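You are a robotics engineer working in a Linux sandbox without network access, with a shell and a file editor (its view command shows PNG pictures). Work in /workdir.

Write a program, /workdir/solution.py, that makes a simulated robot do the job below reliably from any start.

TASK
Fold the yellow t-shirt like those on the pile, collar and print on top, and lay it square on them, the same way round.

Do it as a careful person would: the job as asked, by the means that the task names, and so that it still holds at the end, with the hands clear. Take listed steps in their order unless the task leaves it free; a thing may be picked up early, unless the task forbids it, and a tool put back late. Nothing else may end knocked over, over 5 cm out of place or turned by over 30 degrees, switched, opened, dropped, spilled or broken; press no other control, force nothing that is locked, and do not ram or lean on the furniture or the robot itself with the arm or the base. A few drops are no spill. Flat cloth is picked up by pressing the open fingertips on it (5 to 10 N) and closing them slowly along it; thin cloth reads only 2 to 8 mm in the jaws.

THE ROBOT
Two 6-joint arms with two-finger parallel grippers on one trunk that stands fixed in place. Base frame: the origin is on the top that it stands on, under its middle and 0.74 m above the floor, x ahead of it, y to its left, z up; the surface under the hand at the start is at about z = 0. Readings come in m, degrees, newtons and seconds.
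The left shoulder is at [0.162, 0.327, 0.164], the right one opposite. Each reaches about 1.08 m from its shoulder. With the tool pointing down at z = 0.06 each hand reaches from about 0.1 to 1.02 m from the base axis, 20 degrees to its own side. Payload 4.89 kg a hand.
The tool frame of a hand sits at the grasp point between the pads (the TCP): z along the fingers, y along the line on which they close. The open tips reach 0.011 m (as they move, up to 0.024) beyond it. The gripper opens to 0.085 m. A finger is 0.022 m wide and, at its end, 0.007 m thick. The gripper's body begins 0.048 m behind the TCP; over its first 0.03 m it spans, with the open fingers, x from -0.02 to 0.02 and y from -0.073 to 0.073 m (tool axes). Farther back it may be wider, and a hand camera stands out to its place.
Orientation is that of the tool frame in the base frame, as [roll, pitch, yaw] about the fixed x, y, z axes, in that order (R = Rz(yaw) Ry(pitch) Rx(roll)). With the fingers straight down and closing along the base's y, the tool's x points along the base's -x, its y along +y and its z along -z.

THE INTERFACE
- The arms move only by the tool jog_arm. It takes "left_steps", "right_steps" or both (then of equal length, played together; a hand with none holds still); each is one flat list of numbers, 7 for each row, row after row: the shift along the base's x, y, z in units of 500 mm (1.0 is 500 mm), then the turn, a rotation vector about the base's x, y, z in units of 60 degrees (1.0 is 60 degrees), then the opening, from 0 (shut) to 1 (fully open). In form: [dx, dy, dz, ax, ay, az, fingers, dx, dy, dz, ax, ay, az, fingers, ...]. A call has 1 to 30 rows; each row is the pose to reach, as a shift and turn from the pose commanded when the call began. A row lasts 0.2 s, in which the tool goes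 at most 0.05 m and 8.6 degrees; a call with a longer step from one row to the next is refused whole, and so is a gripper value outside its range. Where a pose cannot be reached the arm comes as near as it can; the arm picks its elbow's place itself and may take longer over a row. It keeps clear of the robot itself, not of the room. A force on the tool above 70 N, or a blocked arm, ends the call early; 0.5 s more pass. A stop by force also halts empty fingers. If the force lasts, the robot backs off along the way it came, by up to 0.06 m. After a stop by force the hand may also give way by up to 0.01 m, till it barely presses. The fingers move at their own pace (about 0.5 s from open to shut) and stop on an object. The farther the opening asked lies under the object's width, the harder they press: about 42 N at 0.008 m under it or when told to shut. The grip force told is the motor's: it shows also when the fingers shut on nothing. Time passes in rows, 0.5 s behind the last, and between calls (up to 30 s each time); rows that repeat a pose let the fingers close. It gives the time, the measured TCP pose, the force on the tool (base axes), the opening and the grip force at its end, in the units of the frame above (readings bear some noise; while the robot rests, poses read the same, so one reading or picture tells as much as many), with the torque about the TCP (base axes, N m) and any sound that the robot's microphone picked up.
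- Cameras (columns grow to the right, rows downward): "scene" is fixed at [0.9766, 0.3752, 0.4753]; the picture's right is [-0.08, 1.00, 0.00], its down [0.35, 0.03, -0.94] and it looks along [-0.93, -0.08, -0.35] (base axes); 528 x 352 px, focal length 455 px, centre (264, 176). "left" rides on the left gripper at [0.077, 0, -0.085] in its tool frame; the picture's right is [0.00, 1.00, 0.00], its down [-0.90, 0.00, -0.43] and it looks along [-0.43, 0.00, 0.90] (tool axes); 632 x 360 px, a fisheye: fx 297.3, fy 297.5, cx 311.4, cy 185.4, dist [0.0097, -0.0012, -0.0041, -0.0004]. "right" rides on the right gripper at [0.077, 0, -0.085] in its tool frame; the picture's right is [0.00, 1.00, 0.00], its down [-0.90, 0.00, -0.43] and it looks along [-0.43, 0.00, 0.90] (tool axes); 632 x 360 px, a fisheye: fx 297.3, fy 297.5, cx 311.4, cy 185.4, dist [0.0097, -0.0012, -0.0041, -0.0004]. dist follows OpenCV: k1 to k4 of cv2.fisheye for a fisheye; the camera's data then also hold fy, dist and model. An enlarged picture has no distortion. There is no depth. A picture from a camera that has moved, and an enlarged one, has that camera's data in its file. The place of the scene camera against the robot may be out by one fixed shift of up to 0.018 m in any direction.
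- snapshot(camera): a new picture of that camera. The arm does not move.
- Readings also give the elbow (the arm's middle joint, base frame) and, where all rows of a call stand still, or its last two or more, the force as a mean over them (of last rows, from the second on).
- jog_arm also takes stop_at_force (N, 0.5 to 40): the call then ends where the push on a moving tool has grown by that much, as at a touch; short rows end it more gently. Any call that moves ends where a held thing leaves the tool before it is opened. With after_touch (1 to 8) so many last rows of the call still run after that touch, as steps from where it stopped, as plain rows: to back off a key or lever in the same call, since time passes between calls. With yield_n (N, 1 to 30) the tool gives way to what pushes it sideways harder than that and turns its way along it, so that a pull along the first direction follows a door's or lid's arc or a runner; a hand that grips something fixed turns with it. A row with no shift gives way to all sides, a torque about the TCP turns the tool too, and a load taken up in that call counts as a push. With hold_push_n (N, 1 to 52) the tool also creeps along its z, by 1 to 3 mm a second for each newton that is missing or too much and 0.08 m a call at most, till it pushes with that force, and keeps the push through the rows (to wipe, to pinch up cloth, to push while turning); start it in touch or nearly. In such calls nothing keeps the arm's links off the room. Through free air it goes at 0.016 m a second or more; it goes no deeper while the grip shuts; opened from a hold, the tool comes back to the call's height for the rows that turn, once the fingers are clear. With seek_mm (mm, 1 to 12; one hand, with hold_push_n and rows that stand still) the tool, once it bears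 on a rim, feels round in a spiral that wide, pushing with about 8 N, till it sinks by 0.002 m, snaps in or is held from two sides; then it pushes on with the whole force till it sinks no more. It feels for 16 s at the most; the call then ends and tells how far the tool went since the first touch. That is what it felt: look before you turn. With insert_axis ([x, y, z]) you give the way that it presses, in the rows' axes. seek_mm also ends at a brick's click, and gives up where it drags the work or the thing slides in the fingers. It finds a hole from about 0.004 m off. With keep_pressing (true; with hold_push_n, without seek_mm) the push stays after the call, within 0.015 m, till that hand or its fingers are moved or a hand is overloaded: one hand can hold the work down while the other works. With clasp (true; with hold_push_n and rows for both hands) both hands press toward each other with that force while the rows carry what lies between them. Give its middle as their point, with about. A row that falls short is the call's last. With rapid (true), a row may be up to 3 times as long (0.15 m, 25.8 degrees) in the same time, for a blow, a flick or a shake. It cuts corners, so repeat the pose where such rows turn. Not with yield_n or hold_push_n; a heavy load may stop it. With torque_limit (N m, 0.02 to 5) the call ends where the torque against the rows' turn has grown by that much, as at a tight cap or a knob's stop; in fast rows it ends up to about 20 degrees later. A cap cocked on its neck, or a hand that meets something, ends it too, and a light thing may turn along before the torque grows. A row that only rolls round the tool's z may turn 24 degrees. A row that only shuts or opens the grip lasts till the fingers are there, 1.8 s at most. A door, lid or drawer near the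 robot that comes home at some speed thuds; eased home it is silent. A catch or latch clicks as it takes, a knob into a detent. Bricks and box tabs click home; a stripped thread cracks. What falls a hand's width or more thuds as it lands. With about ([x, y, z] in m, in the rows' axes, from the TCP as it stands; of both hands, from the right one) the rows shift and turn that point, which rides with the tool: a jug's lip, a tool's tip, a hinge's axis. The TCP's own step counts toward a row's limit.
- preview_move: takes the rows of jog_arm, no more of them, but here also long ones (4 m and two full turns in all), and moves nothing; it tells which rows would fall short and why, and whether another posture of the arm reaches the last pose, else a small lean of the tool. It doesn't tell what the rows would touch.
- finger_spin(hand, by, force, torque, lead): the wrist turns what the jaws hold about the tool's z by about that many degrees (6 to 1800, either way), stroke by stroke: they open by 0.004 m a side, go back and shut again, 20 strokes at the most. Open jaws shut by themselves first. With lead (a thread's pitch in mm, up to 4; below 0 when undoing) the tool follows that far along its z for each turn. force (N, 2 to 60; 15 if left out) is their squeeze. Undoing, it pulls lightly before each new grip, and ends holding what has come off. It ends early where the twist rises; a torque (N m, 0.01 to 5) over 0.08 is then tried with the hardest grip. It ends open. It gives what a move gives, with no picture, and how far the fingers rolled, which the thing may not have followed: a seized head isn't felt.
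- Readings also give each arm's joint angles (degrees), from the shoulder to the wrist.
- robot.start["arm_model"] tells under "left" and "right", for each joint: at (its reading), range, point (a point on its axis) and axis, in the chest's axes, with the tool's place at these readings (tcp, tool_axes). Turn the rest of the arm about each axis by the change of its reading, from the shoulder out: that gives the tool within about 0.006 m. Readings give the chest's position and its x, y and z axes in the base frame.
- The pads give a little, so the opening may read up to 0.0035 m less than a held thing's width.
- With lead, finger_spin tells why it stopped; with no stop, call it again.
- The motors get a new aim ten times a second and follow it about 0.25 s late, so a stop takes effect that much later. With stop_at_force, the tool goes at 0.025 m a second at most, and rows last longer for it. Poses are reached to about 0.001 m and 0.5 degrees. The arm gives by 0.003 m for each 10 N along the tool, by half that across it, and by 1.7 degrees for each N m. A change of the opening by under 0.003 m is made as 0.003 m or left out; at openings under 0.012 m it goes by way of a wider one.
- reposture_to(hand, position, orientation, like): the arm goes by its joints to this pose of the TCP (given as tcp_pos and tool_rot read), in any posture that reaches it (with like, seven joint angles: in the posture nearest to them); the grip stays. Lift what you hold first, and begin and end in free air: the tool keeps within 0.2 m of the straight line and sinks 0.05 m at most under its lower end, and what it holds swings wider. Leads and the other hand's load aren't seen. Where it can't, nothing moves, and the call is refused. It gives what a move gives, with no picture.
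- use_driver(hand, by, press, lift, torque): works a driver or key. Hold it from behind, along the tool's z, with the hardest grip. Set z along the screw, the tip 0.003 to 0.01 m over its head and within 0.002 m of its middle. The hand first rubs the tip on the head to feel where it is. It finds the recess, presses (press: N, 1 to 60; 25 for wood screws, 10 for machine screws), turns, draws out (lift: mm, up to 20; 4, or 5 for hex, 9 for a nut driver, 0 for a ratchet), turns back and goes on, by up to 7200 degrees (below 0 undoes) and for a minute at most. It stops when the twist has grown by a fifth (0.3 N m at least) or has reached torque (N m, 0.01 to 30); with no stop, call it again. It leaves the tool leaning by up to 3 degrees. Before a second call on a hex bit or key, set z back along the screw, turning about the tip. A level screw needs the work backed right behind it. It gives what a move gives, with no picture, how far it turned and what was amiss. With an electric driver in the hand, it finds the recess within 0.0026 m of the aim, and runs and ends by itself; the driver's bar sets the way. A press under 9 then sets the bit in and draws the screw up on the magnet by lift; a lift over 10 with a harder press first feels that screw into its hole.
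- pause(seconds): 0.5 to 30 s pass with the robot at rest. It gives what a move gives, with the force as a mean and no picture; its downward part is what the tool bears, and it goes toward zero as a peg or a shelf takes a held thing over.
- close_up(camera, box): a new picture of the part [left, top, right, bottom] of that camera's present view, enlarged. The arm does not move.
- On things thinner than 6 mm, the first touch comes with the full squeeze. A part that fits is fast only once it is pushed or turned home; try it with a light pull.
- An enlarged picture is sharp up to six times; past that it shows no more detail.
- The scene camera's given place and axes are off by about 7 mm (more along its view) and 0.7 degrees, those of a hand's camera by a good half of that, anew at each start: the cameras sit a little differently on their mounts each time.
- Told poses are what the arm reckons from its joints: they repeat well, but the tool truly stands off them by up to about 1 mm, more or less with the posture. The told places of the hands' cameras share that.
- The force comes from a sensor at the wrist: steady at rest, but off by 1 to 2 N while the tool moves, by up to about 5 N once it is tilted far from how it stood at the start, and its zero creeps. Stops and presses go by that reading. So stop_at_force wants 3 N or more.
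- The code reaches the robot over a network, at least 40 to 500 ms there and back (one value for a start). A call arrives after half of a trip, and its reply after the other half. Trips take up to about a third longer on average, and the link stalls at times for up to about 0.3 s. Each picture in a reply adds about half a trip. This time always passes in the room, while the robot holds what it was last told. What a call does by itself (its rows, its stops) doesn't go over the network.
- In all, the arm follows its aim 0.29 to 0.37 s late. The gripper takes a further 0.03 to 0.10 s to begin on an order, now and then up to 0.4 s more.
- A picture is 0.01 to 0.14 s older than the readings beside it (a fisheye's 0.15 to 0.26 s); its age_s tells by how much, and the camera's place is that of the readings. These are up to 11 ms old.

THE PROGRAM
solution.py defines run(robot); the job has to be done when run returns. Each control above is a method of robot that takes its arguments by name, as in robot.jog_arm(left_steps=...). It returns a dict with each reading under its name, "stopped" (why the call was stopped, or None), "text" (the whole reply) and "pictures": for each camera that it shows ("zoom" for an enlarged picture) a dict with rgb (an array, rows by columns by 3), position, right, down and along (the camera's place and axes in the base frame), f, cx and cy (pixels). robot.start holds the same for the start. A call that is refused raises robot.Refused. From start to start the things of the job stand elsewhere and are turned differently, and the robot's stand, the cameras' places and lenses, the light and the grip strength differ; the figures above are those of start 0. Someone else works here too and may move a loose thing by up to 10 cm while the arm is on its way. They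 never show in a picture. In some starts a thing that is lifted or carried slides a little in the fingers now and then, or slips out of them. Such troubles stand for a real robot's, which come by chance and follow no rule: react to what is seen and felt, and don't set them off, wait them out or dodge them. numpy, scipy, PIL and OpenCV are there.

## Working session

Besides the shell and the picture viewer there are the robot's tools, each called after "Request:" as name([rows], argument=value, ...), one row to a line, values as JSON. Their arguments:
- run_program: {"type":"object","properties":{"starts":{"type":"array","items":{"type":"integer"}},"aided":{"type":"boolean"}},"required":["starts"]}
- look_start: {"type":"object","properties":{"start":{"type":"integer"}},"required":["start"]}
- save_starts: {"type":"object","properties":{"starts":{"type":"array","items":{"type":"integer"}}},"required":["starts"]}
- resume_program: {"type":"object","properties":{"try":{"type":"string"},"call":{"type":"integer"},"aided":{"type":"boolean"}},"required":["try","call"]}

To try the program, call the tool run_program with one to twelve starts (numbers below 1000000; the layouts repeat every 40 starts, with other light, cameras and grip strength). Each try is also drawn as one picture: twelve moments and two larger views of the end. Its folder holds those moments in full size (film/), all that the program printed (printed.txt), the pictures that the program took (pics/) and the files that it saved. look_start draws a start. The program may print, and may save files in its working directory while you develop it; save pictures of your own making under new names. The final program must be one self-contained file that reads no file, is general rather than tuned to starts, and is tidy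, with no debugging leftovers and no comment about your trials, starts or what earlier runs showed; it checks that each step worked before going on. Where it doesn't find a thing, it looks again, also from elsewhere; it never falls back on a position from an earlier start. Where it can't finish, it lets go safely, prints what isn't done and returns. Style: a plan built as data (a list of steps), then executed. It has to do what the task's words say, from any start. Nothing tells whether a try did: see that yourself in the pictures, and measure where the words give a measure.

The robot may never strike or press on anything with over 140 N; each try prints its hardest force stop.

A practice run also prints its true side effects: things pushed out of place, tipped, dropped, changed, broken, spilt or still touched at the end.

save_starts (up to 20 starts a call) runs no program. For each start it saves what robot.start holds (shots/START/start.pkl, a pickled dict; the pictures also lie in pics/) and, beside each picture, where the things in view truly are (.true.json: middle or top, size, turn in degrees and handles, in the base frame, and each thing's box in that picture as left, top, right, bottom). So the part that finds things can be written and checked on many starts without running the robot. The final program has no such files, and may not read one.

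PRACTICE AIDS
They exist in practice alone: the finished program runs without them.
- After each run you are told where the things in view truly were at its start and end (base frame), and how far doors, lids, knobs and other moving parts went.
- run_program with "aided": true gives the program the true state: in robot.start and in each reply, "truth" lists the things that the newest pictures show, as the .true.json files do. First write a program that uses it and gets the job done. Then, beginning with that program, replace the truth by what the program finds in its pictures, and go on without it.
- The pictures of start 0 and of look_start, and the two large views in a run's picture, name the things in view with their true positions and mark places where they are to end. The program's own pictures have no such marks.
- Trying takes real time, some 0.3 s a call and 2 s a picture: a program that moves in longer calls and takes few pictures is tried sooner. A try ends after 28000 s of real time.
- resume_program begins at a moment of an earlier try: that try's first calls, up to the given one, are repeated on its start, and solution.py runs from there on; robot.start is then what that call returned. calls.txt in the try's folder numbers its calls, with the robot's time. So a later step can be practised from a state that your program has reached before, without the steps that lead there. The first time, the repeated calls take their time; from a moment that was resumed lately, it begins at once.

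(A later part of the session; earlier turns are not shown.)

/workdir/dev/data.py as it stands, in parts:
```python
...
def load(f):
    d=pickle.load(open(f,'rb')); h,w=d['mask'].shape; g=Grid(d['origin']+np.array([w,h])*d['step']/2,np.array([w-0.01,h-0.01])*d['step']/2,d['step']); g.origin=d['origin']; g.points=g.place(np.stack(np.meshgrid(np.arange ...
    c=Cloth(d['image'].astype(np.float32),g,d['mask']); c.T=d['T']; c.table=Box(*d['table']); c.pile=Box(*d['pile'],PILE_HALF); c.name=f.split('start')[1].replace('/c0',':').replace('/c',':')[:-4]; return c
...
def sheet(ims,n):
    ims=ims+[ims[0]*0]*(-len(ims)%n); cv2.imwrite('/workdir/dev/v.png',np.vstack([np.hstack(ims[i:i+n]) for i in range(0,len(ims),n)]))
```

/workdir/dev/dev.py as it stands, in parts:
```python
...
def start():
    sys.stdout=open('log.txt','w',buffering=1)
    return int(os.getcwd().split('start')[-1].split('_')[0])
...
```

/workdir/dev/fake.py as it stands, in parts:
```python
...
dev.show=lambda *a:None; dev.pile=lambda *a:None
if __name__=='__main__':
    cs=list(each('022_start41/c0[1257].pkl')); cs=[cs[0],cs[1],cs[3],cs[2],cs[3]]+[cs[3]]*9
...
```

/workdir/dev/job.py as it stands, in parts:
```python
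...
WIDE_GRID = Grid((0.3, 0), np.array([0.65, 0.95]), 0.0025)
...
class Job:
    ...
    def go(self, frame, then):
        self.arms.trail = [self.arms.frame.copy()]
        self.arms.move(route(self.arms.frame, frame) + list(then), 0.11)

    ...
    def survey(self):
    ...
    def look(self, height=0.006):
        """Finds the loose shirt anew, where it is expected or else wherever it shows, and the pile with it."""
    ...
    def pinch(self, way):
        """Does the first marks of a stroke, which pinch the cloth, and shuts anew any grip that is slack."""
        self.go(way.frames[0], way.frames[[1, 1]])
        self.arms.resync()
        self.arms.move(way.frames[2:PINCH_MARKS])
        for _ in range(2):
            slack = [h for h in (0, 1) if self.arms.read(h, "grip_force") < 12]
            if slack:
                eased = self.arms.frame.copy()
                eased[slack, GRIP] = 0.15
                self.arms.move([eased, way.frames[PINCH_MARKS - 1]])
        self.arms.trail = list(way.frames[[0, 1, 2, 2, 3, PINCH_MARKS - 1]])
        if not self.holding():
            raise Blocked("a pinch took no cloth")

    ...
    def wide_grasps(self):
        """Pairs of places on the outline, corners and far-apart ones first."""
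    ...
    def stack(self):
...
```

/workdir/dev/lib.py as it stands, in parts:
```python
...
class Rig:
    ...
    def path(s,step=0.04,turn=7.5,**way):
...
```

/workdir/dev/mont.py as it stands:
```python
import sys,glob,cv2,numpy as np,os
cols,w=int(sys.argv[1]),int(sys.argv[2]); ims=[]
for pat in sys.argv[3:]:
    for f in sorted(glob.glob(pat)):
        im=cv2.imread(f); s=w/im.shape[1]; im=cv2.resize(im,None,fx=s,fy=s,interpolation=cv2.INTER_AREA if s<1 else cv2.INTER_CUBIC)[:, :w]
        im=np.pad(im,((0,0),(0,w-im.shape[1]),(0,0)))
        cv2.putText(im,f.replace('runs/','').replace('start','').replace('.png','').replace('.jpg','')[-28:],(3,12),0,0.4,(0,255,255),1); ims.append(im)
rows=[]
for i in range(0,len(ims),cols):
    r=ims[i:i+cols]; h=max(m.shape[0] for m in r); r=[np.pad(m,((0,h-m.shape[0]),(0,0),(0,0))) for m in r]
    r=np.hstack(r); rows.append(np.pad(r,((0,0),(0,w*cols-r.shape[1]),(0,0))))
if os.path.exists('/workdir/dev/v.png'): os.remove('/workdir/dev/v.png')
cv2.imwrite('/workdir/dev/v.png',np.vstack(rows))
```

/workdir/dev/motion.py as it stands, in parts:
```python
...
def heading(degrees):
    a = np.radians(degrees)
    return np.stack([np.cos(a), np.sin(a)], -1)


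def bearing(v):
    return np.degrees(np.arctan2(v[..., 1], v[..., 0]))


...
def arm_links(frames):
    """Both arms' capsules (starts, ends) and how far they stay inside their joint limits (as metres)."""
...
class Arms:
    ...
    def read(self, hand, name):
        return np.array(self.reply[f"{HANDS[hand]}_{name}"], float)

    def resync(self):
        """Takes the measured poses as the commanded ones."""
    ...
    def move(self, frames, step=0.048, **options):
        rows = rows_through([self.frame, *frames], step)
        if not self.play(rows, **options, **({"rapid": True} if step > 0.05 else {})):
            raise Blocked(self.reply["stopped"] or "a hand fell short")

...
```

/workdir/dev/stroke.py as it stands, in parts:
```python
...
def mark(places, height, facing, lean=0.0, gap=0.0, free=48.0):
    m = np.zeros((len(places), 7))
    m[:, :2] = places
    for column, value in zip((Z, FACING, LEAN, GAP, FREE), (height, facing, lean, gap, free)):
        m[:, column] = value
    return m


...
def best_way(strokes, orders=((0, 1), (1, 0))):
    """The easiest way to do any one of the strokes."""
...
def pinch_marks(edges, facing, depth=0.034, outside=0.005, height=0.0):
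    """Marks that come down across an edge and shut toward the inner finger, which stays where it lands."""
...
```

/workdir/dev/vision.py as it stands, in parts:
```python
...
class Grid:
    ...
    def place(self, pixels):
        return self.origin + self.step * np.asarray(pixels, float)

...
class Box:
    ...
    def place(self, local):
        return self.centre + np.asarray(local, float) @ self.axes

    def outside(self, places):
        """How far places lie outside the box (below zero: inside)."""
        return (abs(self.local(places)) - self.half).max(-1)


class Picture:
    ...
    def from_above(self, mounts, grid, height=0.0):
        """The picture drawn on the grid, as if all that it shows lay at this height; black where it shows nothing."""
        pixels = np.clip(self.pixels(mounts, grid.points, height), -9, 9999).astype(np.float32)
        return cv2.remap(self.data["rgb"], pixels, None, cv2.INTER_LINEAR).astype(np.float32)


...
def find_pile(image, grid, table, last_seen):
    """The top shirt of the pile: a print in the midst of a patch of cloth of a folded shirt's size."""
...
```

Request:
run_program(starts=[18,20,26,27,31,32,33,34,35,36,37,38])

```text
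start 18: the program ran to its end; ended at 16 s after 12 calls; force stops 0; side effects: none; picture: runs/024_start18/film.png
truly, at the start (base frame, m): yellow painting t-shirt middle [0.319, -0.048, 0.026], its own corners (two of the hem, then the upper outer ends) [[0.301, -0.048, 0.001], [0.353, -0.089, 0.001], [0.387, -0.115, 0.005], [0.231, -0.003, 0.001]], the middle of its top edge [0.362, -0.154, 0.001], 24% lying open; folded yellow t-shirt middle [0.377, 0.288, 0.031], turned 118.0 degrees; folded yellow t-shirt middle [0.374, 0.299, 0.01], turned 115.0 degrees
truly, at the end (base frame, m): yellow painting t-shirt middle [0.319, -0.048, 0.026], its own corners (two of the hem, then the upper outer ends) [[0.301, -0.048, 0.001], [0.353, -0.089, 0.001], [0.387, -0.115, 0.005], [0.231, -0.003, 0.001]], the middle of its top edge [0.362, -0.154, 0.001], 24% lying open; folded yellow t-shirt middle [0.377, 0.288, 0.031], turned 118.0 degrees; folded yellow t-shirt middle [0.374, 0.299, 0.01], turned 115.0 degrees

start 20: the program ran to its end; ended at 15 s after 12 calls; force stops 0; side effects: none; picture: runs/024_start20/film.png
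truly, at the start (base frame, m): yellow painting t-shirt middle [0.391, 0.026, 0.026], its own corners (two of the hem, then the upper outer ends) [[0.373, 0.029, 0.001], [0.416, -0.022, 0.001], [0.443, -0.054, 0.005], [0.314, 0.087, 0.001]], the middle of its top edge [0.411, -0.088, 0.001], 24% lying open; folded yellow t-shirt middle [0.382, 0.237, 0.031], turned 106.0 degrees; folded yellow t-shirt middle [0.38, 0.24, 0.01], turned 103.0 degrees
truly, at the end (base frame, m): yellow painting t-shirt middle [0.391, 0.026, 0.026], its own corners (two of the hem, then the upper outer ends) [[0.373, 0.029, 0.001], [0.416, -0.022, 0.001], [0.443, -0.054, 0.005], [0.314, 0.087, 0.001]], the middle of its top edge [0.411, -0.088, 0.001], 24% lying open; folded yellow t-shirt middle [0.382, 0.237, 0.031], turned 106.0 degrees; folded yellow t-shirt middle [0.38, 0.24, 0.01], turned 103.0 degrees

start 26: the program ran to its end; ended at 16 s after 12 calls; force stops 0; side effects: none; picture: runs/024_start26/film.png
truly, at the start (base frame, m): yellow painting t-shirt middle [0.417, -0.127, 0.026], its own corners (two of the hem, then the upper outer ends) [[0.398, -0.124, 0.001], [0.443, -0.173, 0.001], [0.473, -0.203, 0.005], [0.336, -0.069, 0.001]], the middle of its top edge [0.442, -0.239, 0.001], 24% lying open; folded yellow t-shirt middle [0.462, 0.224, 0.031], turned 113.0 degrees; folded yellow t-shirt middle [0.46, 0.233, 0.01], turned 111.0 degrees
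truly, at the end (base frame, m): yellow painting t-shirt middle [0.417, -0.127, 0.026], its own corners (two of the hem, then the upper outer ends) [[0.398, -0.124, 0.001], [0.443, -0.173, 0.001], [0.473, -0.203, 0.005], [0.336, -0.069, 0.001]], the middle of its top edge [0.442, -0.239, 0.001], 24% lying open; folded yellow t-shirt middle [0.462, 0.224, 0.031], turned 113.0 degrees

start 27: the program ran to its end; ended at 16 s after 12 calls; force stops 0; side effects: none; picture: runs/024_start27/film.png
truly, at the start (base frame, m): yellow painting t-shirt middle [0.331, 0.067, 0.026], its own corners (two of the hem, then the upper outer ends) [[0.312, 0.065, 0.001], [0.369, 0.029, 0.001], [0.405, 0.008, 0.005], [0.238, 0.101, 0.001]], the middle of its top edge [0.385, -0.035, 0.001], 24% lying open; folded yellow t-shirt middle [0.303, 0.305, 0.031], turned 75.0 degrees; folded yellow t-shirt middle [0.308, 0.313, 0.01], turned 72.0 degrees
truly, at the end (base frame, m): yellow painting t-shirt middle [0.331, 0.067, 0.026], its own corners (two of the hem, then the upper outer ends) [[0.312, 0.065, 0.001], [0.369, 0.029, 0.001], [0.405, 0.008, 0.005], [0.238, 0.101, 0.001]], the middle of its top edge [0.385, -0.035, 0.001], 24% lying open

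start 31: the program ran to its end; ended at 14 s after 12 calls; force stops 0; side effects: none; picture: runs/024_start31/film.png
truly, at the start (base frame, m): yellow painting t-shirt middle [0.32, -0.073, 0.026], its own corners (two of the hem, then the upper outer ends) [[0.301, -0.075, 0.001], [0.358, -0.111, 0.001], [0.394, -0.133, 0.005], [0.228, -0.037, 0.001]], the middle of its top edge [0.373, -0.175, 0.001], 24% lying open; folded yellow t-shirt middle [0.26, 0.266, 0.031], turned 105.0 degrees; folded yellow t-shirt middle [0.258, 0.268, 0.01], turned 103.0 degrees
truly, at the end (base frame, m): yellow painting t-shirt middle [0.32, -0.073, 0.026], its own corners (two of the hem, then the upper outer ends) [[0.301, -0.075, 0.001], [0.358, -0.111, 0.001], [0.394, -0.133, 0.005], [0.228, -0.037, 0.001]], the middle of its top edge [0.373, -0.175, 0.001], 24% lying open; folded yellow t-shirt middle [0.26, 0.266, 0.031], turned 105.0 degrees

start 32: the program ran to its end; ended at 15 s after 12 calls; force stops 0; side effects: none; picture: runs/024_start32/film.png
truly, at the start (base frame, m): yellow painting t-shirt middle [0.429, -0.014, 0.026], its own corners (two of the hem, then the upper outer ends) [[0.411, -0.015, 0.001], [0.466, -0.052, 0.001], [0.502, -0.075, 0.005], [0.338, 0.023, 0.001]], the middle of its top edge [0.48, -0.117, 0.001], 24% lying open; folded yellow t-shirt middle [0.325, 0.261, 0.031], turned 91.0 degrees; folded yellow t-shirt middle [0.326, 0.27, 0.01], turned 88.0 degrees
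truly, at the end (base frame, m): yellow painting t-shirt middle [0.429, -0.014, 0.026], its own corners (two of the hem, then the upper outer ends) [[0.411, -0.015, 0.001], [0.466, -0.052, 0.001], [0.502, -0.075, 0.005], [0.338, 0.023, 0.001]], the middle of its top edge [0.48, -0.117, 0.001], 24% lying open

start 33: the program ran to its end; ended at 18 s after 12 calls; force stops 0; side effects: none; picture: runs/024_start33/film.png
truly, at the start (base frame, m): yellow painting t-shirt middle [0.402, -0.023, 0.026], its own corners (two of the hem, then the upper outer ends) [[0.384, -0.023, 0.001], [0.436, -0.064, 0.001], [0.469, -0.09, 0.005], [0.314, 0.022, 0.001]], the middle of its top edge [0.444, -0.13, 0.001], 24% lying open; folded yellow t-shirt middle [0.307, 0.363, 0.031], turned 77.0 degrees
truly, at the end (base frame, m): yellow painting t-shirt middle [0.402, -0.023, 0.026], its own corners (two of the hem, then the upper outer ends) [[0.384, -0.023, 0.001], [0.436, -0.064, 0.001], [0.469, -0.09, 0.005], [0.314, 0.022, 0.001]], the middle of its top edge [0.444, -0.13, 0.001], 24% lying open

start 34: the program ran to its end; ended at 18 s after 12 calls; force stops 0; side effects: none; picture: runs/024_start34/film.png
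truly, at the start (base frame, m): yellow painting t-shirt middle [0.391, -0.037, 0.026], its own corners (two of the hem, then the upper outer ends) [[0.372, -0.04, 0.001], [0.429, -0.075, 0.001], [0.466, -0.096, 0.005], [0.298, -0.003, 0.001]], the middle of its top edge [0.445, -0.139, 0.001], 24% lying open; folded yellow t-shirt middle [0.318, 0.242, 0.031], turned 84.0 degrees; folded yellow t-shirt middle [0.32, 0.256, 0.01], turned 81.0 degrees
truly, at the end (base frame, m): yellow painting t-shirt middle [0.391, -0.037, 0.026], its own corners (two of the hem, then the upper outer ends) [[0.372, -0.04, 0.001], [0.429, -0.075, 0.001], [0.466, -0.096, 0.005], [0.298, -0.003, 0.001]], the middle of its top edge [0.445, -0.139, 0.001], 24% lying open; folded yellow t-shirt middle [0.318, 0.242, 0.031], turned 84.0 degrees

start 35: the program ran to its end; ended at 16 s after 12 calls; force stops 0; side effects: none; picture: runs/024_start35/film.png
truly, at the start (base frame, m): yellow painting t-shirt middle [0.403, -0.043, 0.026], its own corners (two of the hem, then the upper outer ends) [[0.385, -0.047, 0.001], [0.444, -0.078, 0.001], [0.482, -0.097, 0.005], [0.308, -0.016, 0.001]], the middle of its top edge [0.465, -0.14, 0.001], 24% lying open; folded yellow t-shirt middle [0.321, 0.267, 0.031], turned 79.0 degrees; folded yellow t-shirt middle [0.325, 0.279, 0.01], turned 77.0 degrees
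truly, at the end (base frame, m): yellow painting t-shirt middle [0.403, -0.043, 0.026], its own corners (two of the hem, then the upper outer ends) [[0.385, -0.047, 0.001], [0.444, -0.078, 0.001], [0.482, -0.097, 0.005], [0.308, -0.016, 0.001]], the middle of its top edge [0.465, -0.14, 0.001], 24% lying open; folded yellow t-shirt middle [0.321, 0.267, 0.031], turned 79.0 degrees; folded yellow t-shirt middle [0.325, 0.279, 0.01], turned 77.0 degrees

start 36: the program ran to its end; ended at 15 s after 12 calls; force stops 0; side effects: none; picture: runs/024_start36/film.png
truly, at the start (base frame, m): yellow painting t-shirt middle [0.431, 0.003, 0.026], its own corners (two of the hem, then the upper outer ends) [[0.413, 0.008, 0.001], [0.45, -0.047, 0.001], [0.474, -0.082, 0.005], [0.36, 0.072, 0.001]], the middle of its top edge [0.439, -0.112, 0.001], 24% lying open; folded yellow t-shirt middle [0.472, 0.213, 0.031], turned 92.0 degrees; folded yellow t-shirt middle [0.473, 0.221, 0.01], turned 89.0 degrees
truly, at the end (base frame, m): yellow painting t-shirt middle [0.431, 0.003, 0.026], its own corners (two of the hem, then the upper outer ends) [[0.413, 0.008, 0.001], [0.45, -0.047, 0.001], [0.474, -0.082, 0.005], [0.36, 0.072, 0.001]], the middle of its top edge [0.439, -0.112, 0.001], 24% lying open

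start 37: the program ran to its end; ended at 14 s after 12 calls; force stops 0; side effects: none; picture: runs/024_start37/film.png
truly, at the start (base frame, m): yellow painting t-shirt middle [0.453, -0.052, 0.026], its own corners (two of the hem, then the upper outer ends) [[0.434, -0.049, 0.001], [0.478, -0.1, 0.001], [0.506, -0.131, 0.005], [0.375, 0.008, 0.001]], the middle of its top edge [0.474, -0.166, 0.001], 24% lying open; folded yellow t-shirt middle [0.448, 0.297, 0.031], turned 68.0 degrees; folded yellow t-shirt middle [0.453, 0.3, 0.01], turned 65.0 degrees
truly, at the end (base frame, m): yellow painting t-shirt middle [0.453, -0.052, 0.026], its own corners (two of the hem, then the upper outer ends) [[0.434, -0.049, 0.001], [0.478, -0.1, 0.001], [0.506, -0.131, 0.005], [0.375, 0.008, 0.001]], the middle of its top edge [0.474, -0.166, 0.001], 24% lying open; folded yellow t-shirt middle [0.448, 0.297, 0.031], turned 68.0 degrees; folded yellow t-shirt middle [0.453, 0.3, 0.01], turned 65.0 degrees

start 38: the program ran to its end; ended at 14 s after 12 calls; force stops 0; side effects: none; picture: runs/024_start38/film.png
truly, at the start (base frame, m): yellow painting t-shirt middle [0.406, -0.031, 0.026], its own corners (two of the hem, then the upper outer ends) [[0.387, -0.03, 0.001], [0.437, -0.074, 0.001], [0.469, -0.102, 0.005], [0.321, 0.019, 0.001]], the middle of its top edge [0.442, -0.14, 0.001], 24% lying open; folded yellow t-shirt middle [0.304, 0.321, 0.031], turned 72.0 degrees
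truly, at the end (base frame, m): yellow painting t-shirt middle [0.406, -0.031, 0.026], its own corners (two of the hem, then the upper outer ends) [[0.387, -0.03, 0.001], [0.437, -0.074, 0.001], [0.469, -0.102, 0.005], [0.321, 0.019, 0.001]], the middle of its top edge [0.442, -0.14, 0.001], 24% lying open; folded yellow t-shirt middle [0.304, 0.321, 0.031], turned 72.0 degrees; folded yellow t-shirt middle [0.309, 0.327, 0.01], turned 69.0 degrees
```

```bash
cd /workdir/dev; cat > layouts.py <<'E'
import glob,pickle,re
from job import *
def collect():
    L={}
    for f in sorted(glob.glob('/workdir/runs/02[2-9]_*/c01.pkl')):
        k=int(f.split('start')[1].split('/')[0])%40; d=pickle.load(open(f,'rb')); L[k]=(d['table'],d['pile'])
    for f in sorted(glob.glob('/workdir/runs/021_*/cal.pkl')):
        k=int(f.split('start')[1].split('/')[0])%40
        if k in L: continue
        M,tb=pickle.load(open(f,'rb')); P,T=pickle.load(open(f.replace('cal','survey'),'rb'))
        for i,p in enumerate(P):
            pile=find_pile(Picture(p,i%2).from_above(M,WIDE_GRID,PILE_TOP),WIDE_GRID,tb,None)
            if pile: L[k]=((tb.centre,tb.angle,tb.half),(pile.centre,pile.angle)); break
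    pickle.dump(L,open('/workdir/dev/layouts.pkl','wb'))
def layouts():
    L=pickle.load(open('/workdir/dev/layouts.pkl','rb')); return {k:(Box(*L[k][0]),Box(*L[k][1],PILE_HALF)) for k in sorted(L)}
def canvas(k,tb,pile,S=200):
    im=np.full((int(S*1.15),int(S*1.6),3),255,np.uint8); px=lambda p:np.stack([(0.8-np.array(p)[...,1])*S,(0.9-np.array(p)[...,0])*S],-1).astype(np.int32)
    C=np.array([(1,1),(1,-1),(-1,-1),(-1,1)])
    cv2.fillPoly(im,[px(tb.place(C*tb.half))],(215,215,215)); cv2.fillPoly(im,[px(pile.place(C*pile.half))],(0,200,230))
    cv2.circle(im,tuple(px(pile.place((0.09,0))).tolist()),3,(0,0,0),-1)
    for b,r in ((BASES[0,:2],0.075),(BASES[1,:2],0.075),((0,0),0.05)): cv2.circle(im,tuple(px(b).tolist()),int(r*S),(120,60,0),-1)
    cv2.putText(im,str(k),(3,14),0,0.5,(0,0,0),1); im[0]=0; im[:,0]=0; return im,px
def sheet(ims,n):
    ims=ims+[ims[0]*0]*(-len(ims)%n); cv2.imwrite('/workdir/dev/v.png',np.vstack([np.hstack(ims[i:i+n]) for i in range(0,len(ims),n)]))
if __name__=='__main__':
    collect(); sheet([canvas(k,*v,170)[0] for k,v in layouts().items()],7)
E
python3 layouts.py
```

```text
(no output)
```

View /workdir/dev/v.png

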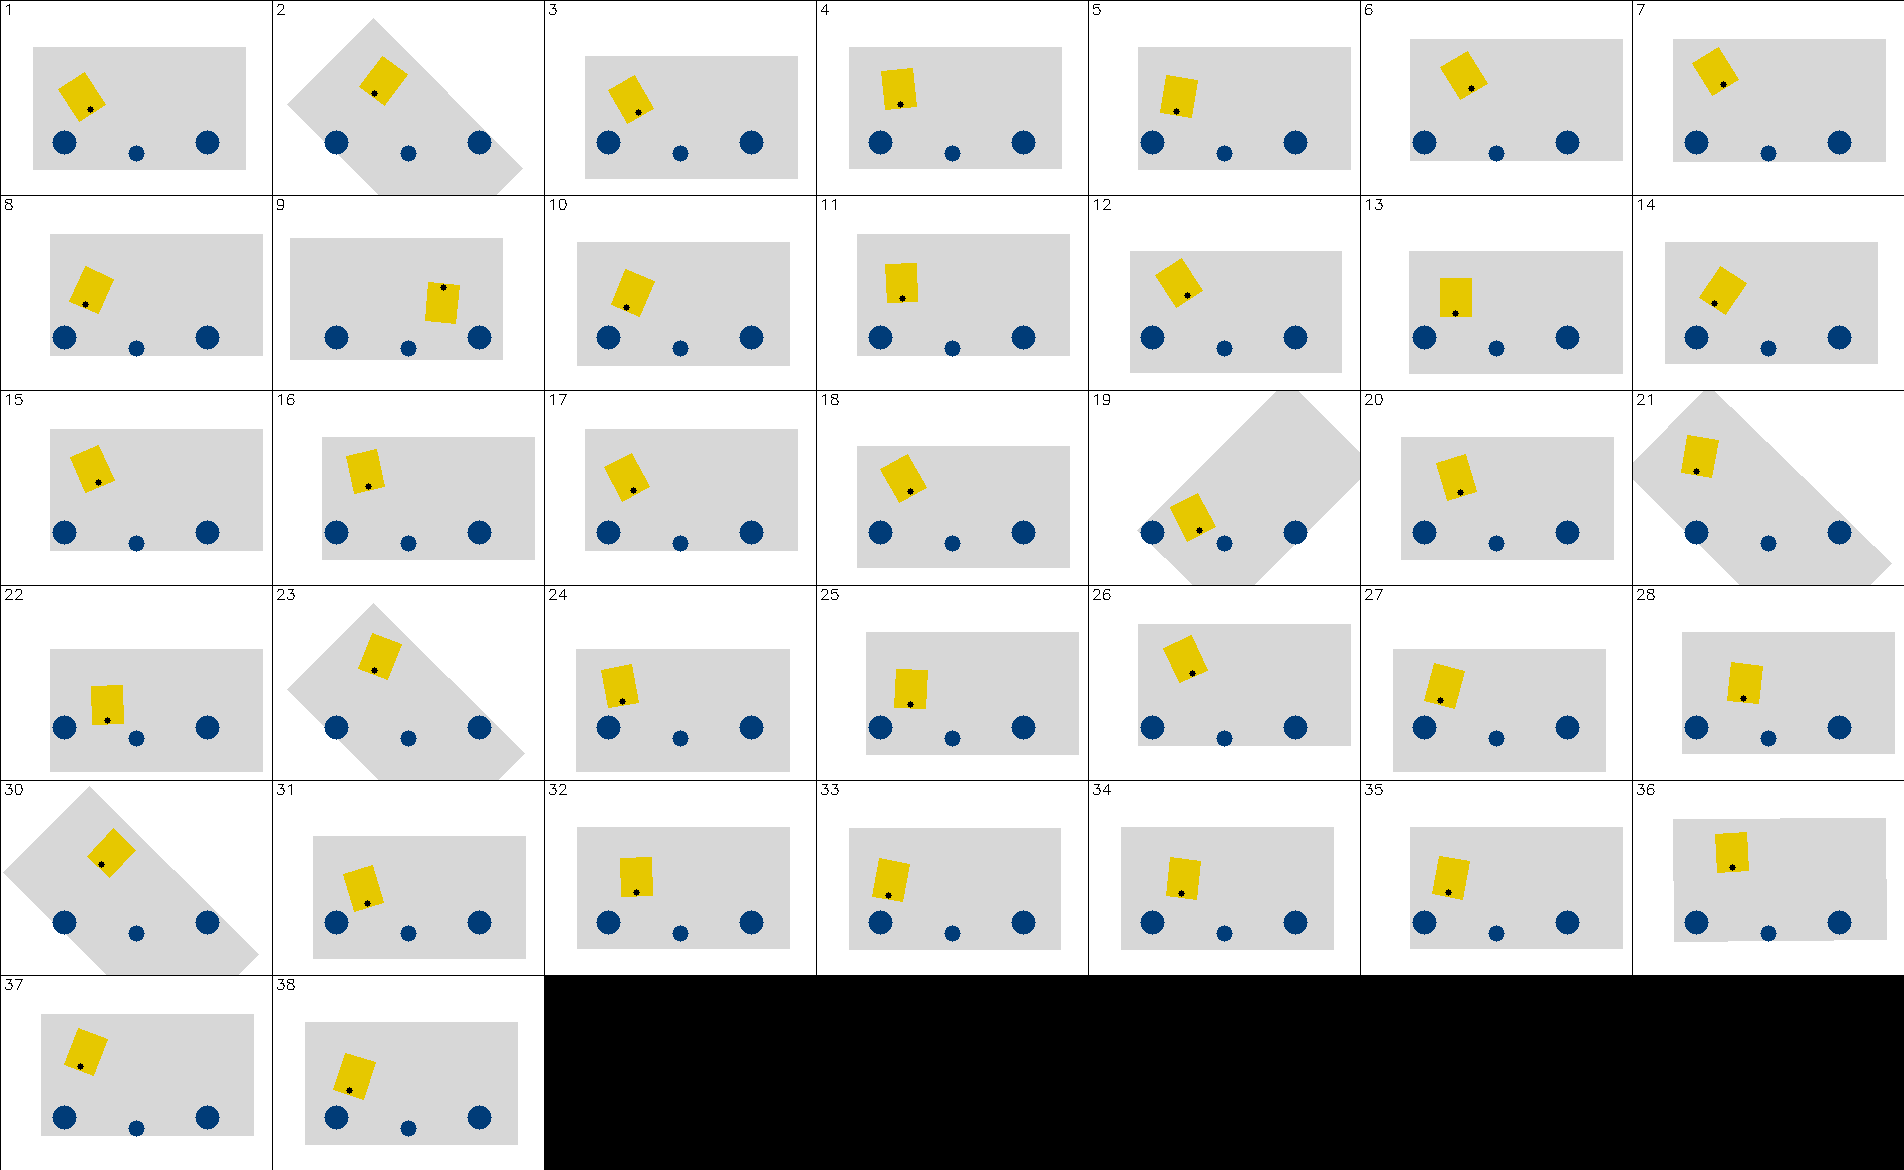

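```bash
cd /workdir; head -c 1500 runs/023_start94/calls.txt; echo; wc runs/023_start94/calls.txt; grep -n -i block runs/0*/log.txt | cut -c1-330 | head -30; ls runs/023_start94/pics | head -30
```

```text
1 2.1 s jog_arm
2 2.2 s snapshot
3 2.4 s snapshot
4 4.3 s jog_arm
5 4.4 s snapshot
6 4.5 s snapshot
7 7.1 s jog_arm
8 7.2 s snapshot
9 7.3 s snapshot
10 14.0 s jog_arm
11 14.1 s snapshot
12 14.7 s close_up
13 17.1 s jog_arm
14 20.1 s jog_arm
15 27.0 s jog_arm
16 33.2 s jog_arm
17 38.3 s jog_arm
18 41.2 s jog_arm
19 44.5 s jog_arm
20 48.6 s jog_arm
21 51.9 s jog_arm
22 56.2 s jog_arm
23 58.5 s jog_arm
24 60.1 s jog_arm
25 60.2 s snapshot
26 60.8 s close_up
27 63.1 s jog_arm
28 66.1 s jog_arm
29 68.7 s jog_arm
30 72.2 s jog_arm
31 74.7 s jog_arm
32 77.4 s jog_arm
33 81.5 s jog_arm
34 83.7 s jog_arm
35 86.3 s jog_arm
36 86.3 s snapshot
37 87.0 s close_up
38 90.2 s jog_arm
39 92.5 s jog_arm
40 95.3 s jog_arm
41 98.9 s jog_arm
42 101.5 s jog_arm
43 109.1 s jog_arm
44 113.0 s jog_arm
45 115.2 s jog_arm
46 117.5 s jog_arm
47 117.6 s snapshot
48 118.2 s close_up
49 122.0 s jog_arm
50 124.8 s jog_arm
51 127.4 s jog_arm
52 134.5 s jog_arm
53 139.2 s jog_arm
54 140.4 s jog_arm
55 144.0 s jog_arm
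56 148.1 s jog_arm
57 151.4 s jog_arm
58 153.8 s jog_arm
59 153.9 s snapshot
60 154.4 s close_up
61 157.1 s jog_arm
62 158.7 s jog_arm
63 161.1 s jog_arm
64 163.2 s jog_arm
65 166.8 s jog_arm
66 168.9 s jog_arm
67 171.5 s jog_arm
68 171.6 s snapshot
69 172.0 s close_up
70 174.7 s jog_arm
71 177.0 s jog_arm
72 183.6 s jog_arm
73 189.7 s jog_arm
74 193.3 s jog_arm
75 195.4 s jog_arm
76 197.8 s jog_arm
77 197.8 s snapshot
78 198.3 s close_up
79 200.8 s jog_arm
80 203.1 s jog_arm
81 206.0 s jog_arm

  97  388 1810 runs/023_start94/calls.txt
runs/022_start133/log.txt:64:    raise Blocked(self.reply["stopped"] or "a hand fell short")
runs/022_start133/log.txt:65:motion.Blocked: a hand fell short
runs/022_start89/log.txt:83:  [972s t=163.3] l:[0.588, 0.401, 0.033] F[1.1, -1.5, -1.5] w0.0031 g32.0 r:[0.532, -0.099, 0.032] F[0.2, 0.2, 1.6] w0.0031 g7.1 stopped in row 22 (left hand): the arm was blocked (forearm on something outside); the com
runs/022_start89/log.txt:92:    raise Blocked(self.reply["stopped"] or "a hand fell short")
runs/022_start89/log.txt:93:motion.Blocked: stopped in row 22 (left hand): the arm was blocked (forearm on something outside); the commanded pose is now the measured one
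runs/023_start49/log.txt:34:BLOCKED a hand fell short
runs/023_start49/log.txt:67:BLOCKED a hand fell short
runs/023_start49/log.txt:98:BLOCKED a hand fell short
runs/023_start51/log.txt:58:BLOCKED a pinch took no cloth
runs/023_start94/log.txt:19:  [390s t=51.9] l:[0.089, 0.093, 0.109] F[-0.2, -0.4, -0.1] w0.0244 g0.1 r:[0.026, -0.182, 0.114] F[-0.5, -0.8, -0.3] w0.0241 g0.2 stopped in row 8 (right hand): the arm was blocked (upper arm on something outside); the c
runs/023_start94/log.txt:20:BLOCKED stopped in row 8 (right hand): the arm was blocked (upper arm on something outside); the commanded pose is now the measured one
runs/023_start94/log.txt:21:  [402s t=56.2] l:[0.089, 0.093, 0.106] F[-0.2, 0.0, -0.1] w0.0244 g0.1 r:[0.025, -0.183, 0.109] F[-0.6, -0.9, 0.1] w0.0241 g0.0 stopped in row 14 (right hand): the arm was blocked (upper arm on something outside); the 
runs/023_start96/log.txt:55:BLOCKED a hand fell short
runs/023_start96/log.txt:112:BLOCKED a grip lost the cloth
000_left.json
000_left.png
000_right.json
000_right.png
000_scene.json
000_scene.png
002_left.json
002_left.png
003_right.json
003_right.png
005_left.json
005_left.png
006_right.json
006_right.png
009_left.json
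009_left.png
010_right.json
010_right.png
013_left.json
013_left.png
014_zoom.json
014_zoom.png
034_right.json
034_right.png
035_zoom.json
035_zoom.png
049_right.json
049_right.png
050_zoom.json
050_zoom.png
```

```bash
cd /workdir; sed -n 10,24p runs/023_start94/log.txt | cut -c1-260; grep -B3 -A2 'fell short' runs/023_start96/log.txt runs/022_start133/log.txt| cut -c1-420; cd dev; python3 - <<'E'
import glob,re,numpy as np
from layouts import *
L=layouts(); rec=[]
for f in glob.glob('/workdir/runs/02[23]_*/log.txt'):
    k=int(f.split('start')[1].split('/')[0]); tb=L[k%40][0]
    for l in open(f):
        a=re.findall(r'[lr]:\[([^\]]*)\]',l)
        if len(a)==2:
            p=np.array([eval(x) for x in a]); fr=np.zeros((2,7)); fr[:,:3]=p; fr[:,YAW]=bearing(p-BASES)
            A,B,_=arm_links(fr); o=np.maximum(tb.outside(A[...,:2]),tb.outside(B[...,:2]))+LINK_RADIUS
            back=tb.centre[0]-min(tb.half)-np.minimum(A[...,0],B[...,0])+LINK_RADIUS
            rec.append((k,*back[:,1],*back[:,2:4].max(-1),*o[:,4:].max(-1),'blocked' in l))
rec=np.array(rec)
for j,n in enumerate(['Lsh back','Rsh back','Lup back','Rup back','L fore','R fore']):
    o=np.argsort(-rec[:,j+1])[:14]; print(n,[(int(rec[i,0]),round(rec[i,j+1],2),*(['B'] if rec[i,-1] else [])) for i in o])
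E
```

```text
  [62s t=20.1] l:[0.304, 0.095, 0.028] F[-3.0, 1.1, 12.5] w0.0029 g41.8 r:[0.482, -0.026, 0.028] F[2.1, -2.0, 7.5] w0.0043 g4.8 
  [141s t=27.0] l:[0.304, 0.095, 0.028] F[-2.9, 1.0, 12.0] w0.0029 g41.5 r:[0.483, -0.027, 0.029] F[0.0, -0.9, 2.0] w0.0041 g7.8 
  [230s t=33.2] l:[0.304, 0.095, 0.028] F[-2.9, 1.2, 12.3] w0.0029 g41.9 r:[0.483, -0.027, 0.029] F[-0.5, 0.1, 1.3] w0.0035 g16.3 
  [288s t=38.3] l:[0.3, -0.033, 0.514] F[0.0, -0.4, 0.0] w0.0029 g41.9 r:[0.3, -0.248, 0.514] F[-0.1, 0.3, -0.5] w0.0032 g15.7 
  [314s t=41.2] l:[0.302, 0.011, 0.513] F[-0.2, -2.9, 0.4] w0.0029 g42.3 r:[0.3, -0.292, 0.514] F[-0.1, 2.8, -0.1] w0.0032 g15.9 stopped in row 11 (right hand): the force on the tool changed by as much as was asked; the
span 0.291
lay [ 0.08  -0.055] -15.0 flip False cost 5.217 room 0.006 1
  [338s t=44.5] l:[0.614, -0.042, 0.535] F[-0.3, -1.9, -1.4] w0.0029 g41.7 r:[0.545, -0.33, 0.533] F[0.0, 1.1, -0.1] w0.0032 g15.9 
  [377s t=48.6] l:[0.127, 0.083, 0.033] F[-0.4, -2.0, 0.6] w0.0029 g41.8 r:[0.06, -0.196, 0.033] F[1.4, 1.2, 1.7] w0.0032 g15.8 
  [390s t=51.9] l:[0.089, 0.093, 0.109] F[-0.2, -0.4, -0.1] w0.0244 g0.1 r:[0.026, -0.182, 0.114] F[-0.5, -0.8, -0.3] w0.0241 g0.2 stopped in row 8 (right hand): the arm was blocked (upper arm on something outside); the c
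BLOCKED stopped in row 8 (right hand): the arm was blocked (upper arm on something outside); the commanded pose is now the measured one
  [402s t=56.2] l:[0.089, 0.093, 0.106] F[-0.2, 0.0, -0.1] w0.0244 g0.1 r:[0.025, -0.183, 0.109] F[-0.6, -0.9, 0.1] w0.0241 g0.0 stopped in row 14 (right hand): the arm was blocked (upper arm on something outside); the 
  [405s t=58.5] l:[0.383, 0.384, 0.385] F[0.2, -0.5, 0.3] w0.0783 g0.2 r:[0.311, -0.053, 0.475] F[0.1, -0.7, 1.0] w0.0789 g0.1 
  [407s t=60.1] l:[0.42, 0.42, 0.42] F[-0.6, -0.3, 0.5] w0.0853 g0.0 r:[0.347, -0.037, 0.52] F[-0.4, -0.9, 0.7] w0.0847 g0.0 
LOOK 2 t 60.1 area 0.123 pile [0.338 0.264] 146.175 ([[0.398, 0.084, 0.015], [0.458, -0.155, 0.021]], 0.82, 0.039)
runs/023_start96/log.txt-pick shoulders 3.478 -0.002
runs/023_start96/log.txt-  [572s t=101.9] l:[0.227, 0.036, 0.062] F[0.1, 0.2, 0.7] w0.0327 g0.0 r:[0.224, -0.279, 0.065] F[0.2, 0.4, -0.3] w0.0332 g0.1 
runs/023_start96/log.txt-  [580s t=103.3] l:[0.227, 0.036, 0.026] F[0.6, 1.7, 6.8] w0.0327 g0.2 r:[0.225, -0.282, 0.035] F[0.2, 0.1, 0.9] w0.0332 g0.1  right hand out of reach, approached as far as the arm can: row 3 (row 3: the arm would meet the robot's body; short by 0.01 m and 0.0 degrees)
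runs/023_start96/log.txt:BLOCKED a hand fell short
runs/023_start96/log.txt-  [590s t=109.3] l:[0.42, 0.42, 0.418] F[-0.6, 0.0, 0.4] w0.0832 g0.2 r:[0.459, -0.089, 0.52] F[-0.5, -1.0, -0.9] w0.0853 g0.1 
runs/023_start96/log.txt-  [592s t=111.1] l:[0.419, 0.42, 0.418] F[-0.7, -0.1, 0.3] w0.0832 g0.0 r:[0.474, -0.124, 0.52] F[0.6, -0.8, -0.8] w0.0853 g0.0 
--
runs/022_start133/log.txt-    self.arms.move(route(self.arms.frame, way.frames[0]) + [way.frames[1]] * 2, 0.11)
runs/022_start133/log.txt-    ~~~~~~~~~~~~~~^^^^^^^^^^^^^^^^^^^^^^^^^^^^^^^^^^^^^^^^^^^^^^^^^^^^^^^^^^^^^^^^^^^
runs/022_start133/log.txt-  File "/workdir/dev/motion.py", line 188, in move
runs/022_start133/log.txt:    raise Blocked(self.reply["stopped"] or "a hand fell short")
runs/022_start133/log.txt:motion.Blocked: a hand fell short
Lsh back [(95, np.float64(0.11)), (95, np.float64(0.11)), (48, np.float64(0.11)), (48, np.float64(0.11)), (47, np.float64(0.11)), (97, np.float64(0.11)), (97, np.float64(0.11)), (48, np.float64(0.1)), (95, np.float64(0.1)), (95, np.float64(0.1)), (95, np.float64(0.1)), (51, np.float64(0.1)), (51, np.float64(0.1)), (51, np.float64(0.1))]
Rsh back [(48, np.float64(0.11)), (51, np.float64(0.11)), (47, np.float64(0.11)), (47, np.float64(0.11)), (48, np.float64(0.1)), (48, np.float64(0.1)), (51, np.float64(0.1)), (95, np.float64(0.1)), (97, np.float64(0.1)), (47, np.float64(0.1)), (47, np.float64(0.1)), (47, np.float64(0.1)), (95, np.float64(0.1)), (48, np.float64(0.1))]
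Lup back [(49, np.float64(0.32)), (49, np.float64(0.32)), (51, np.float64(0.27)), (47, np.float64(0.26)), (49, np.float64(0.25)), (49, np.float64(0.25)), (49, np.float64(0.25)), (49, np.float64(0.25)), (49, np.float64(0.25)), (97, np.float64(0.24)), (49, np.float64(0.24)), (48, np.float64(0.24)), (49, np.float64(0.23)), (47, np.float64(0.23))]
Rup back [(97, np.float64(0.27)), (48, np.float64(0.27)), (95, np.float64(0.27)), (95, np.float64(0.27)), (87, np.float64(0.26)), (95, np.float64(0.26)), (95, np.float64(0.26)), (87, np.float64(0.26)), (48, np.float64(0.26)), (96, np.float64(0.25)), (95, np.float64(0.25)), (47, np.float64(0.25)), (87, np.float64(0.25)), (97, np.float64(0.25))]
L fore [(88, np.float64(0.27)), (48, np.float64(0.22)), (51, np.float64(0.22)), (49, np.float64(0.22)), (49, np.float64(0.22)), (48, np.float64(0.2)), (47, np.float64(0.19)), (49, np.float64(0.17)), (49, np.float64(0.16)), (49, np.float64(0.16)), (45, np.float64(0.16)), (49, np.float64(0.16)), (97, np.float64(0.16)), (45, np.float64(0.16))]
R fore [(95, np.float64(0.22)), (95, np.float64(0.22)), (51, np.float64(0.22)), (95, np.float64(0.2)), (97, np.float64(0.2)), (95, np.float64(0.19)), (97, np.float64(0.18)), (46, np.float64(0.18)), (46, np.float64(0.18)), (46, np.float64(0.18)), (41, np.float64(0.18)), (46, np.float64(0.18)), (46, np.float64(0.17)), (46, np.float64(0.17))]
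```

```bash
cd /workdir/dev; python3 - <<'E'
from layouts import *
L=layouts(); ims=[]
for k,i,h in ((9,0,0.0),(9,2,0.0),(9,1,0.0),(9,3,0.0),(19,3,0),(21,2,0)):
    d=f'/workdir/runs/021_start{k}'; P,T=pickle.load(open(d+'/survey.pkl','rb')); ims.append(cv2.cvtColor(P[i]['rgb'],cv2.COLOR_RGB2BGR)[::-1,::-1].copy())
sheet(ims,3)
E
cp v.png v2.png; python3 mont.py 3 528 '../shots/9/pics/000_scene.png' '../shots/14/pics/000_scene.png' '../shots/2/pics/000_scene.png' '../shots/19/pics/000_scene.png' '../shots/21/pics/000_scene.png' '../shots/31/pics/000_scene.png'
```

```text
(no output)
```

View /workdir/dev/v2.png

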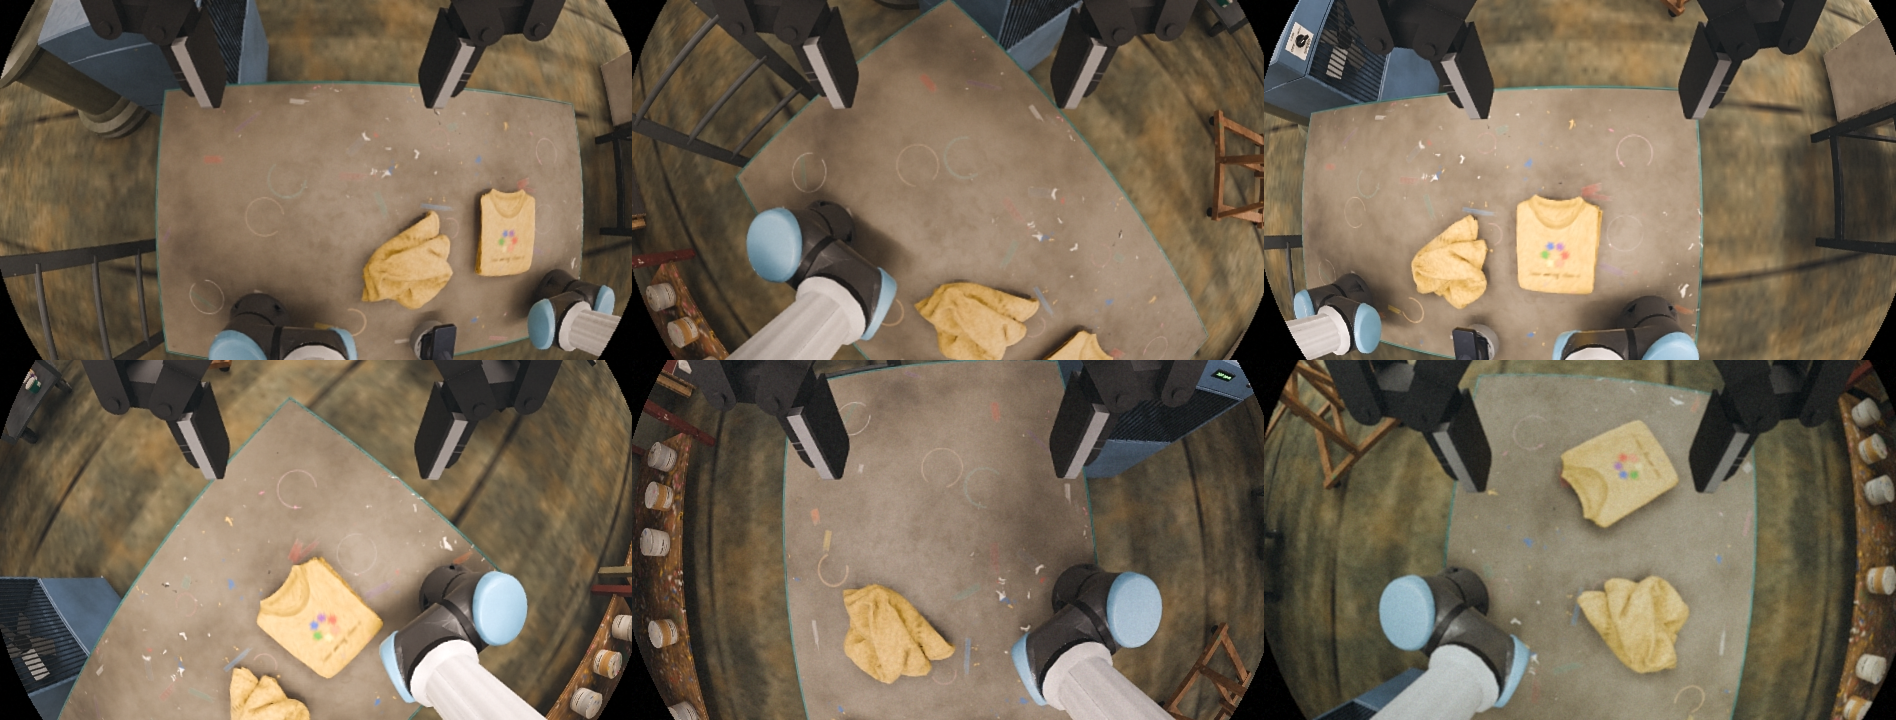

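View /workdir/dev/v.png

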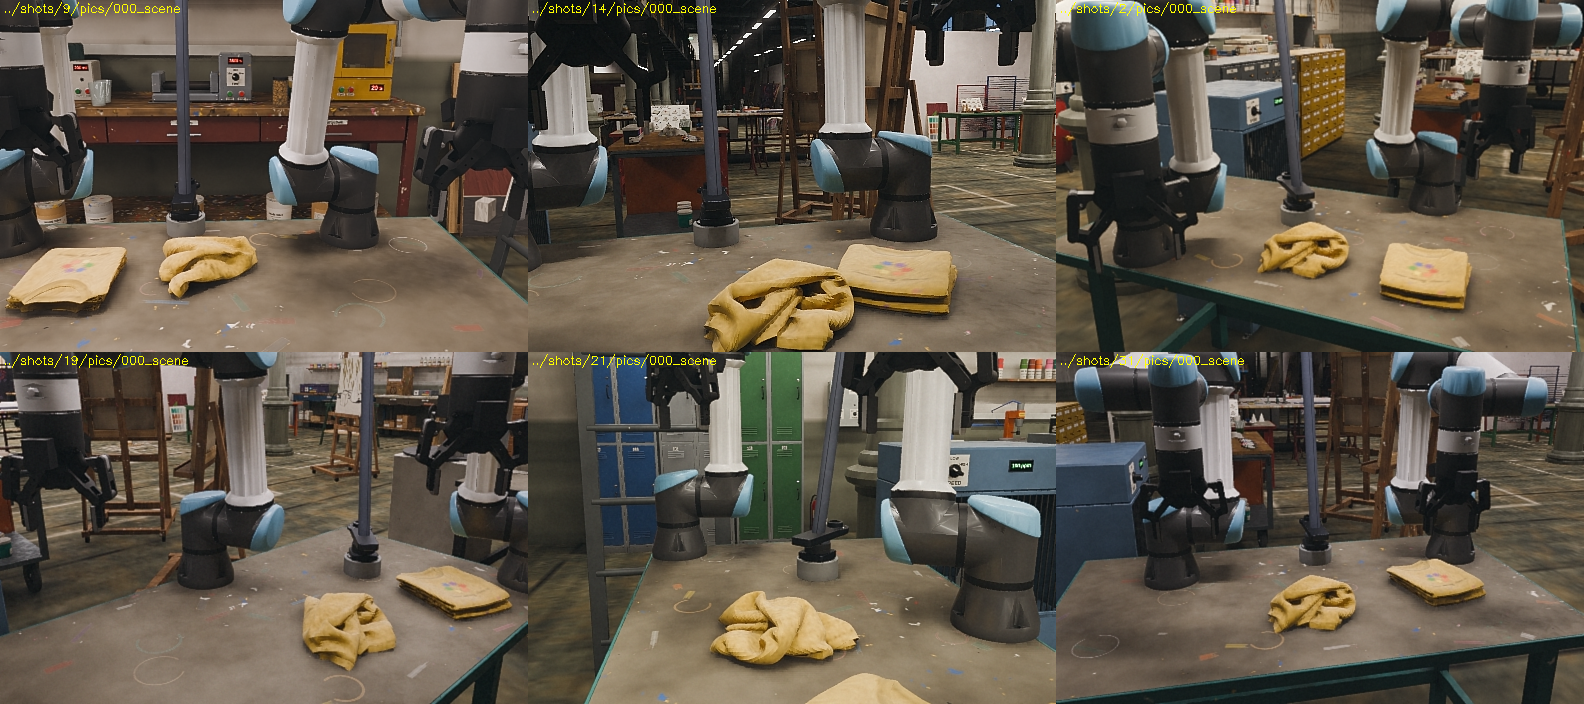

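```bash
cd /workdir; cat > solution.py <<'E'
import sys,os,traceback,pickle; sys.path.insert(0,'/workdir/dev')
from job import *
V={'A':(0.026,0.02,0.013,0.007,0,0),'B':(0.026,0.02,0.013,0.007,0.001,0.001),'C':(0.026,0.02,0.013,0.001,0.001),'D':(0.026,0.02,0.013,0.009,0.005,0,0)}
FIX={'a':(0.001,0.001),'b':(0.005,0,0),'c':(0.0085,0.005,0)}
def run(robot):
    k=dev.start(); Arms.trace=lambda s:None
    try:
        j=Job(robot); j.survey(); j.look(); a=j.arms; n=0
        rd=lambda:' '.join(f"{a.read(h,'gripper_width')*1000:.1f}/{a.read(h,'grip_force'):.0f}" for h in (0,1))+f" t{a.reply['time_s']}"
        for i,g in enumerate(j.wide_grasps()):
            if i%3: continue
            marks=pinch_marks(g.edges,g.facings,0.028); way=best_way([marks])
            if way.room<0.004 or j.pile.outside(g.edges).min()<0.03: continue
            v='ABCD'[(n+k)%4]; j.go(way.frames[0],way.frames[[1,1]]); a.resync(); t=rd()
            inner=g.edges-heading(g.facings)*0.028
            ms=marks[:4]+[mark(inner+heading(g.facings)*gap/2,0.0005,g.facings,0,gap,24) for gap in V[v]]
            w=Way(np.array(ms),way.hands,way.turns); a.move(w.frames[2:]); print('V',v,rd(),'from',t)
            if min(a.read(h,'grip_force') for h in (0,1))<15:
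                f='abc'[(n+k//4)%3]; fr=np.repeat(a.frame[None],len(FIX[f]),0); fr[:,:,GRIP]=np.array(FIX[f])[:,None]/JAW_SPAN; a.move(fr); print('F',v,f,rd())
            a.move(w.frames[[3,1,0]]); n+=1
            if n==6: break
    except Exception: traceback.print_exc(file=sys.stdout)
E
```

```text
(no output)
```

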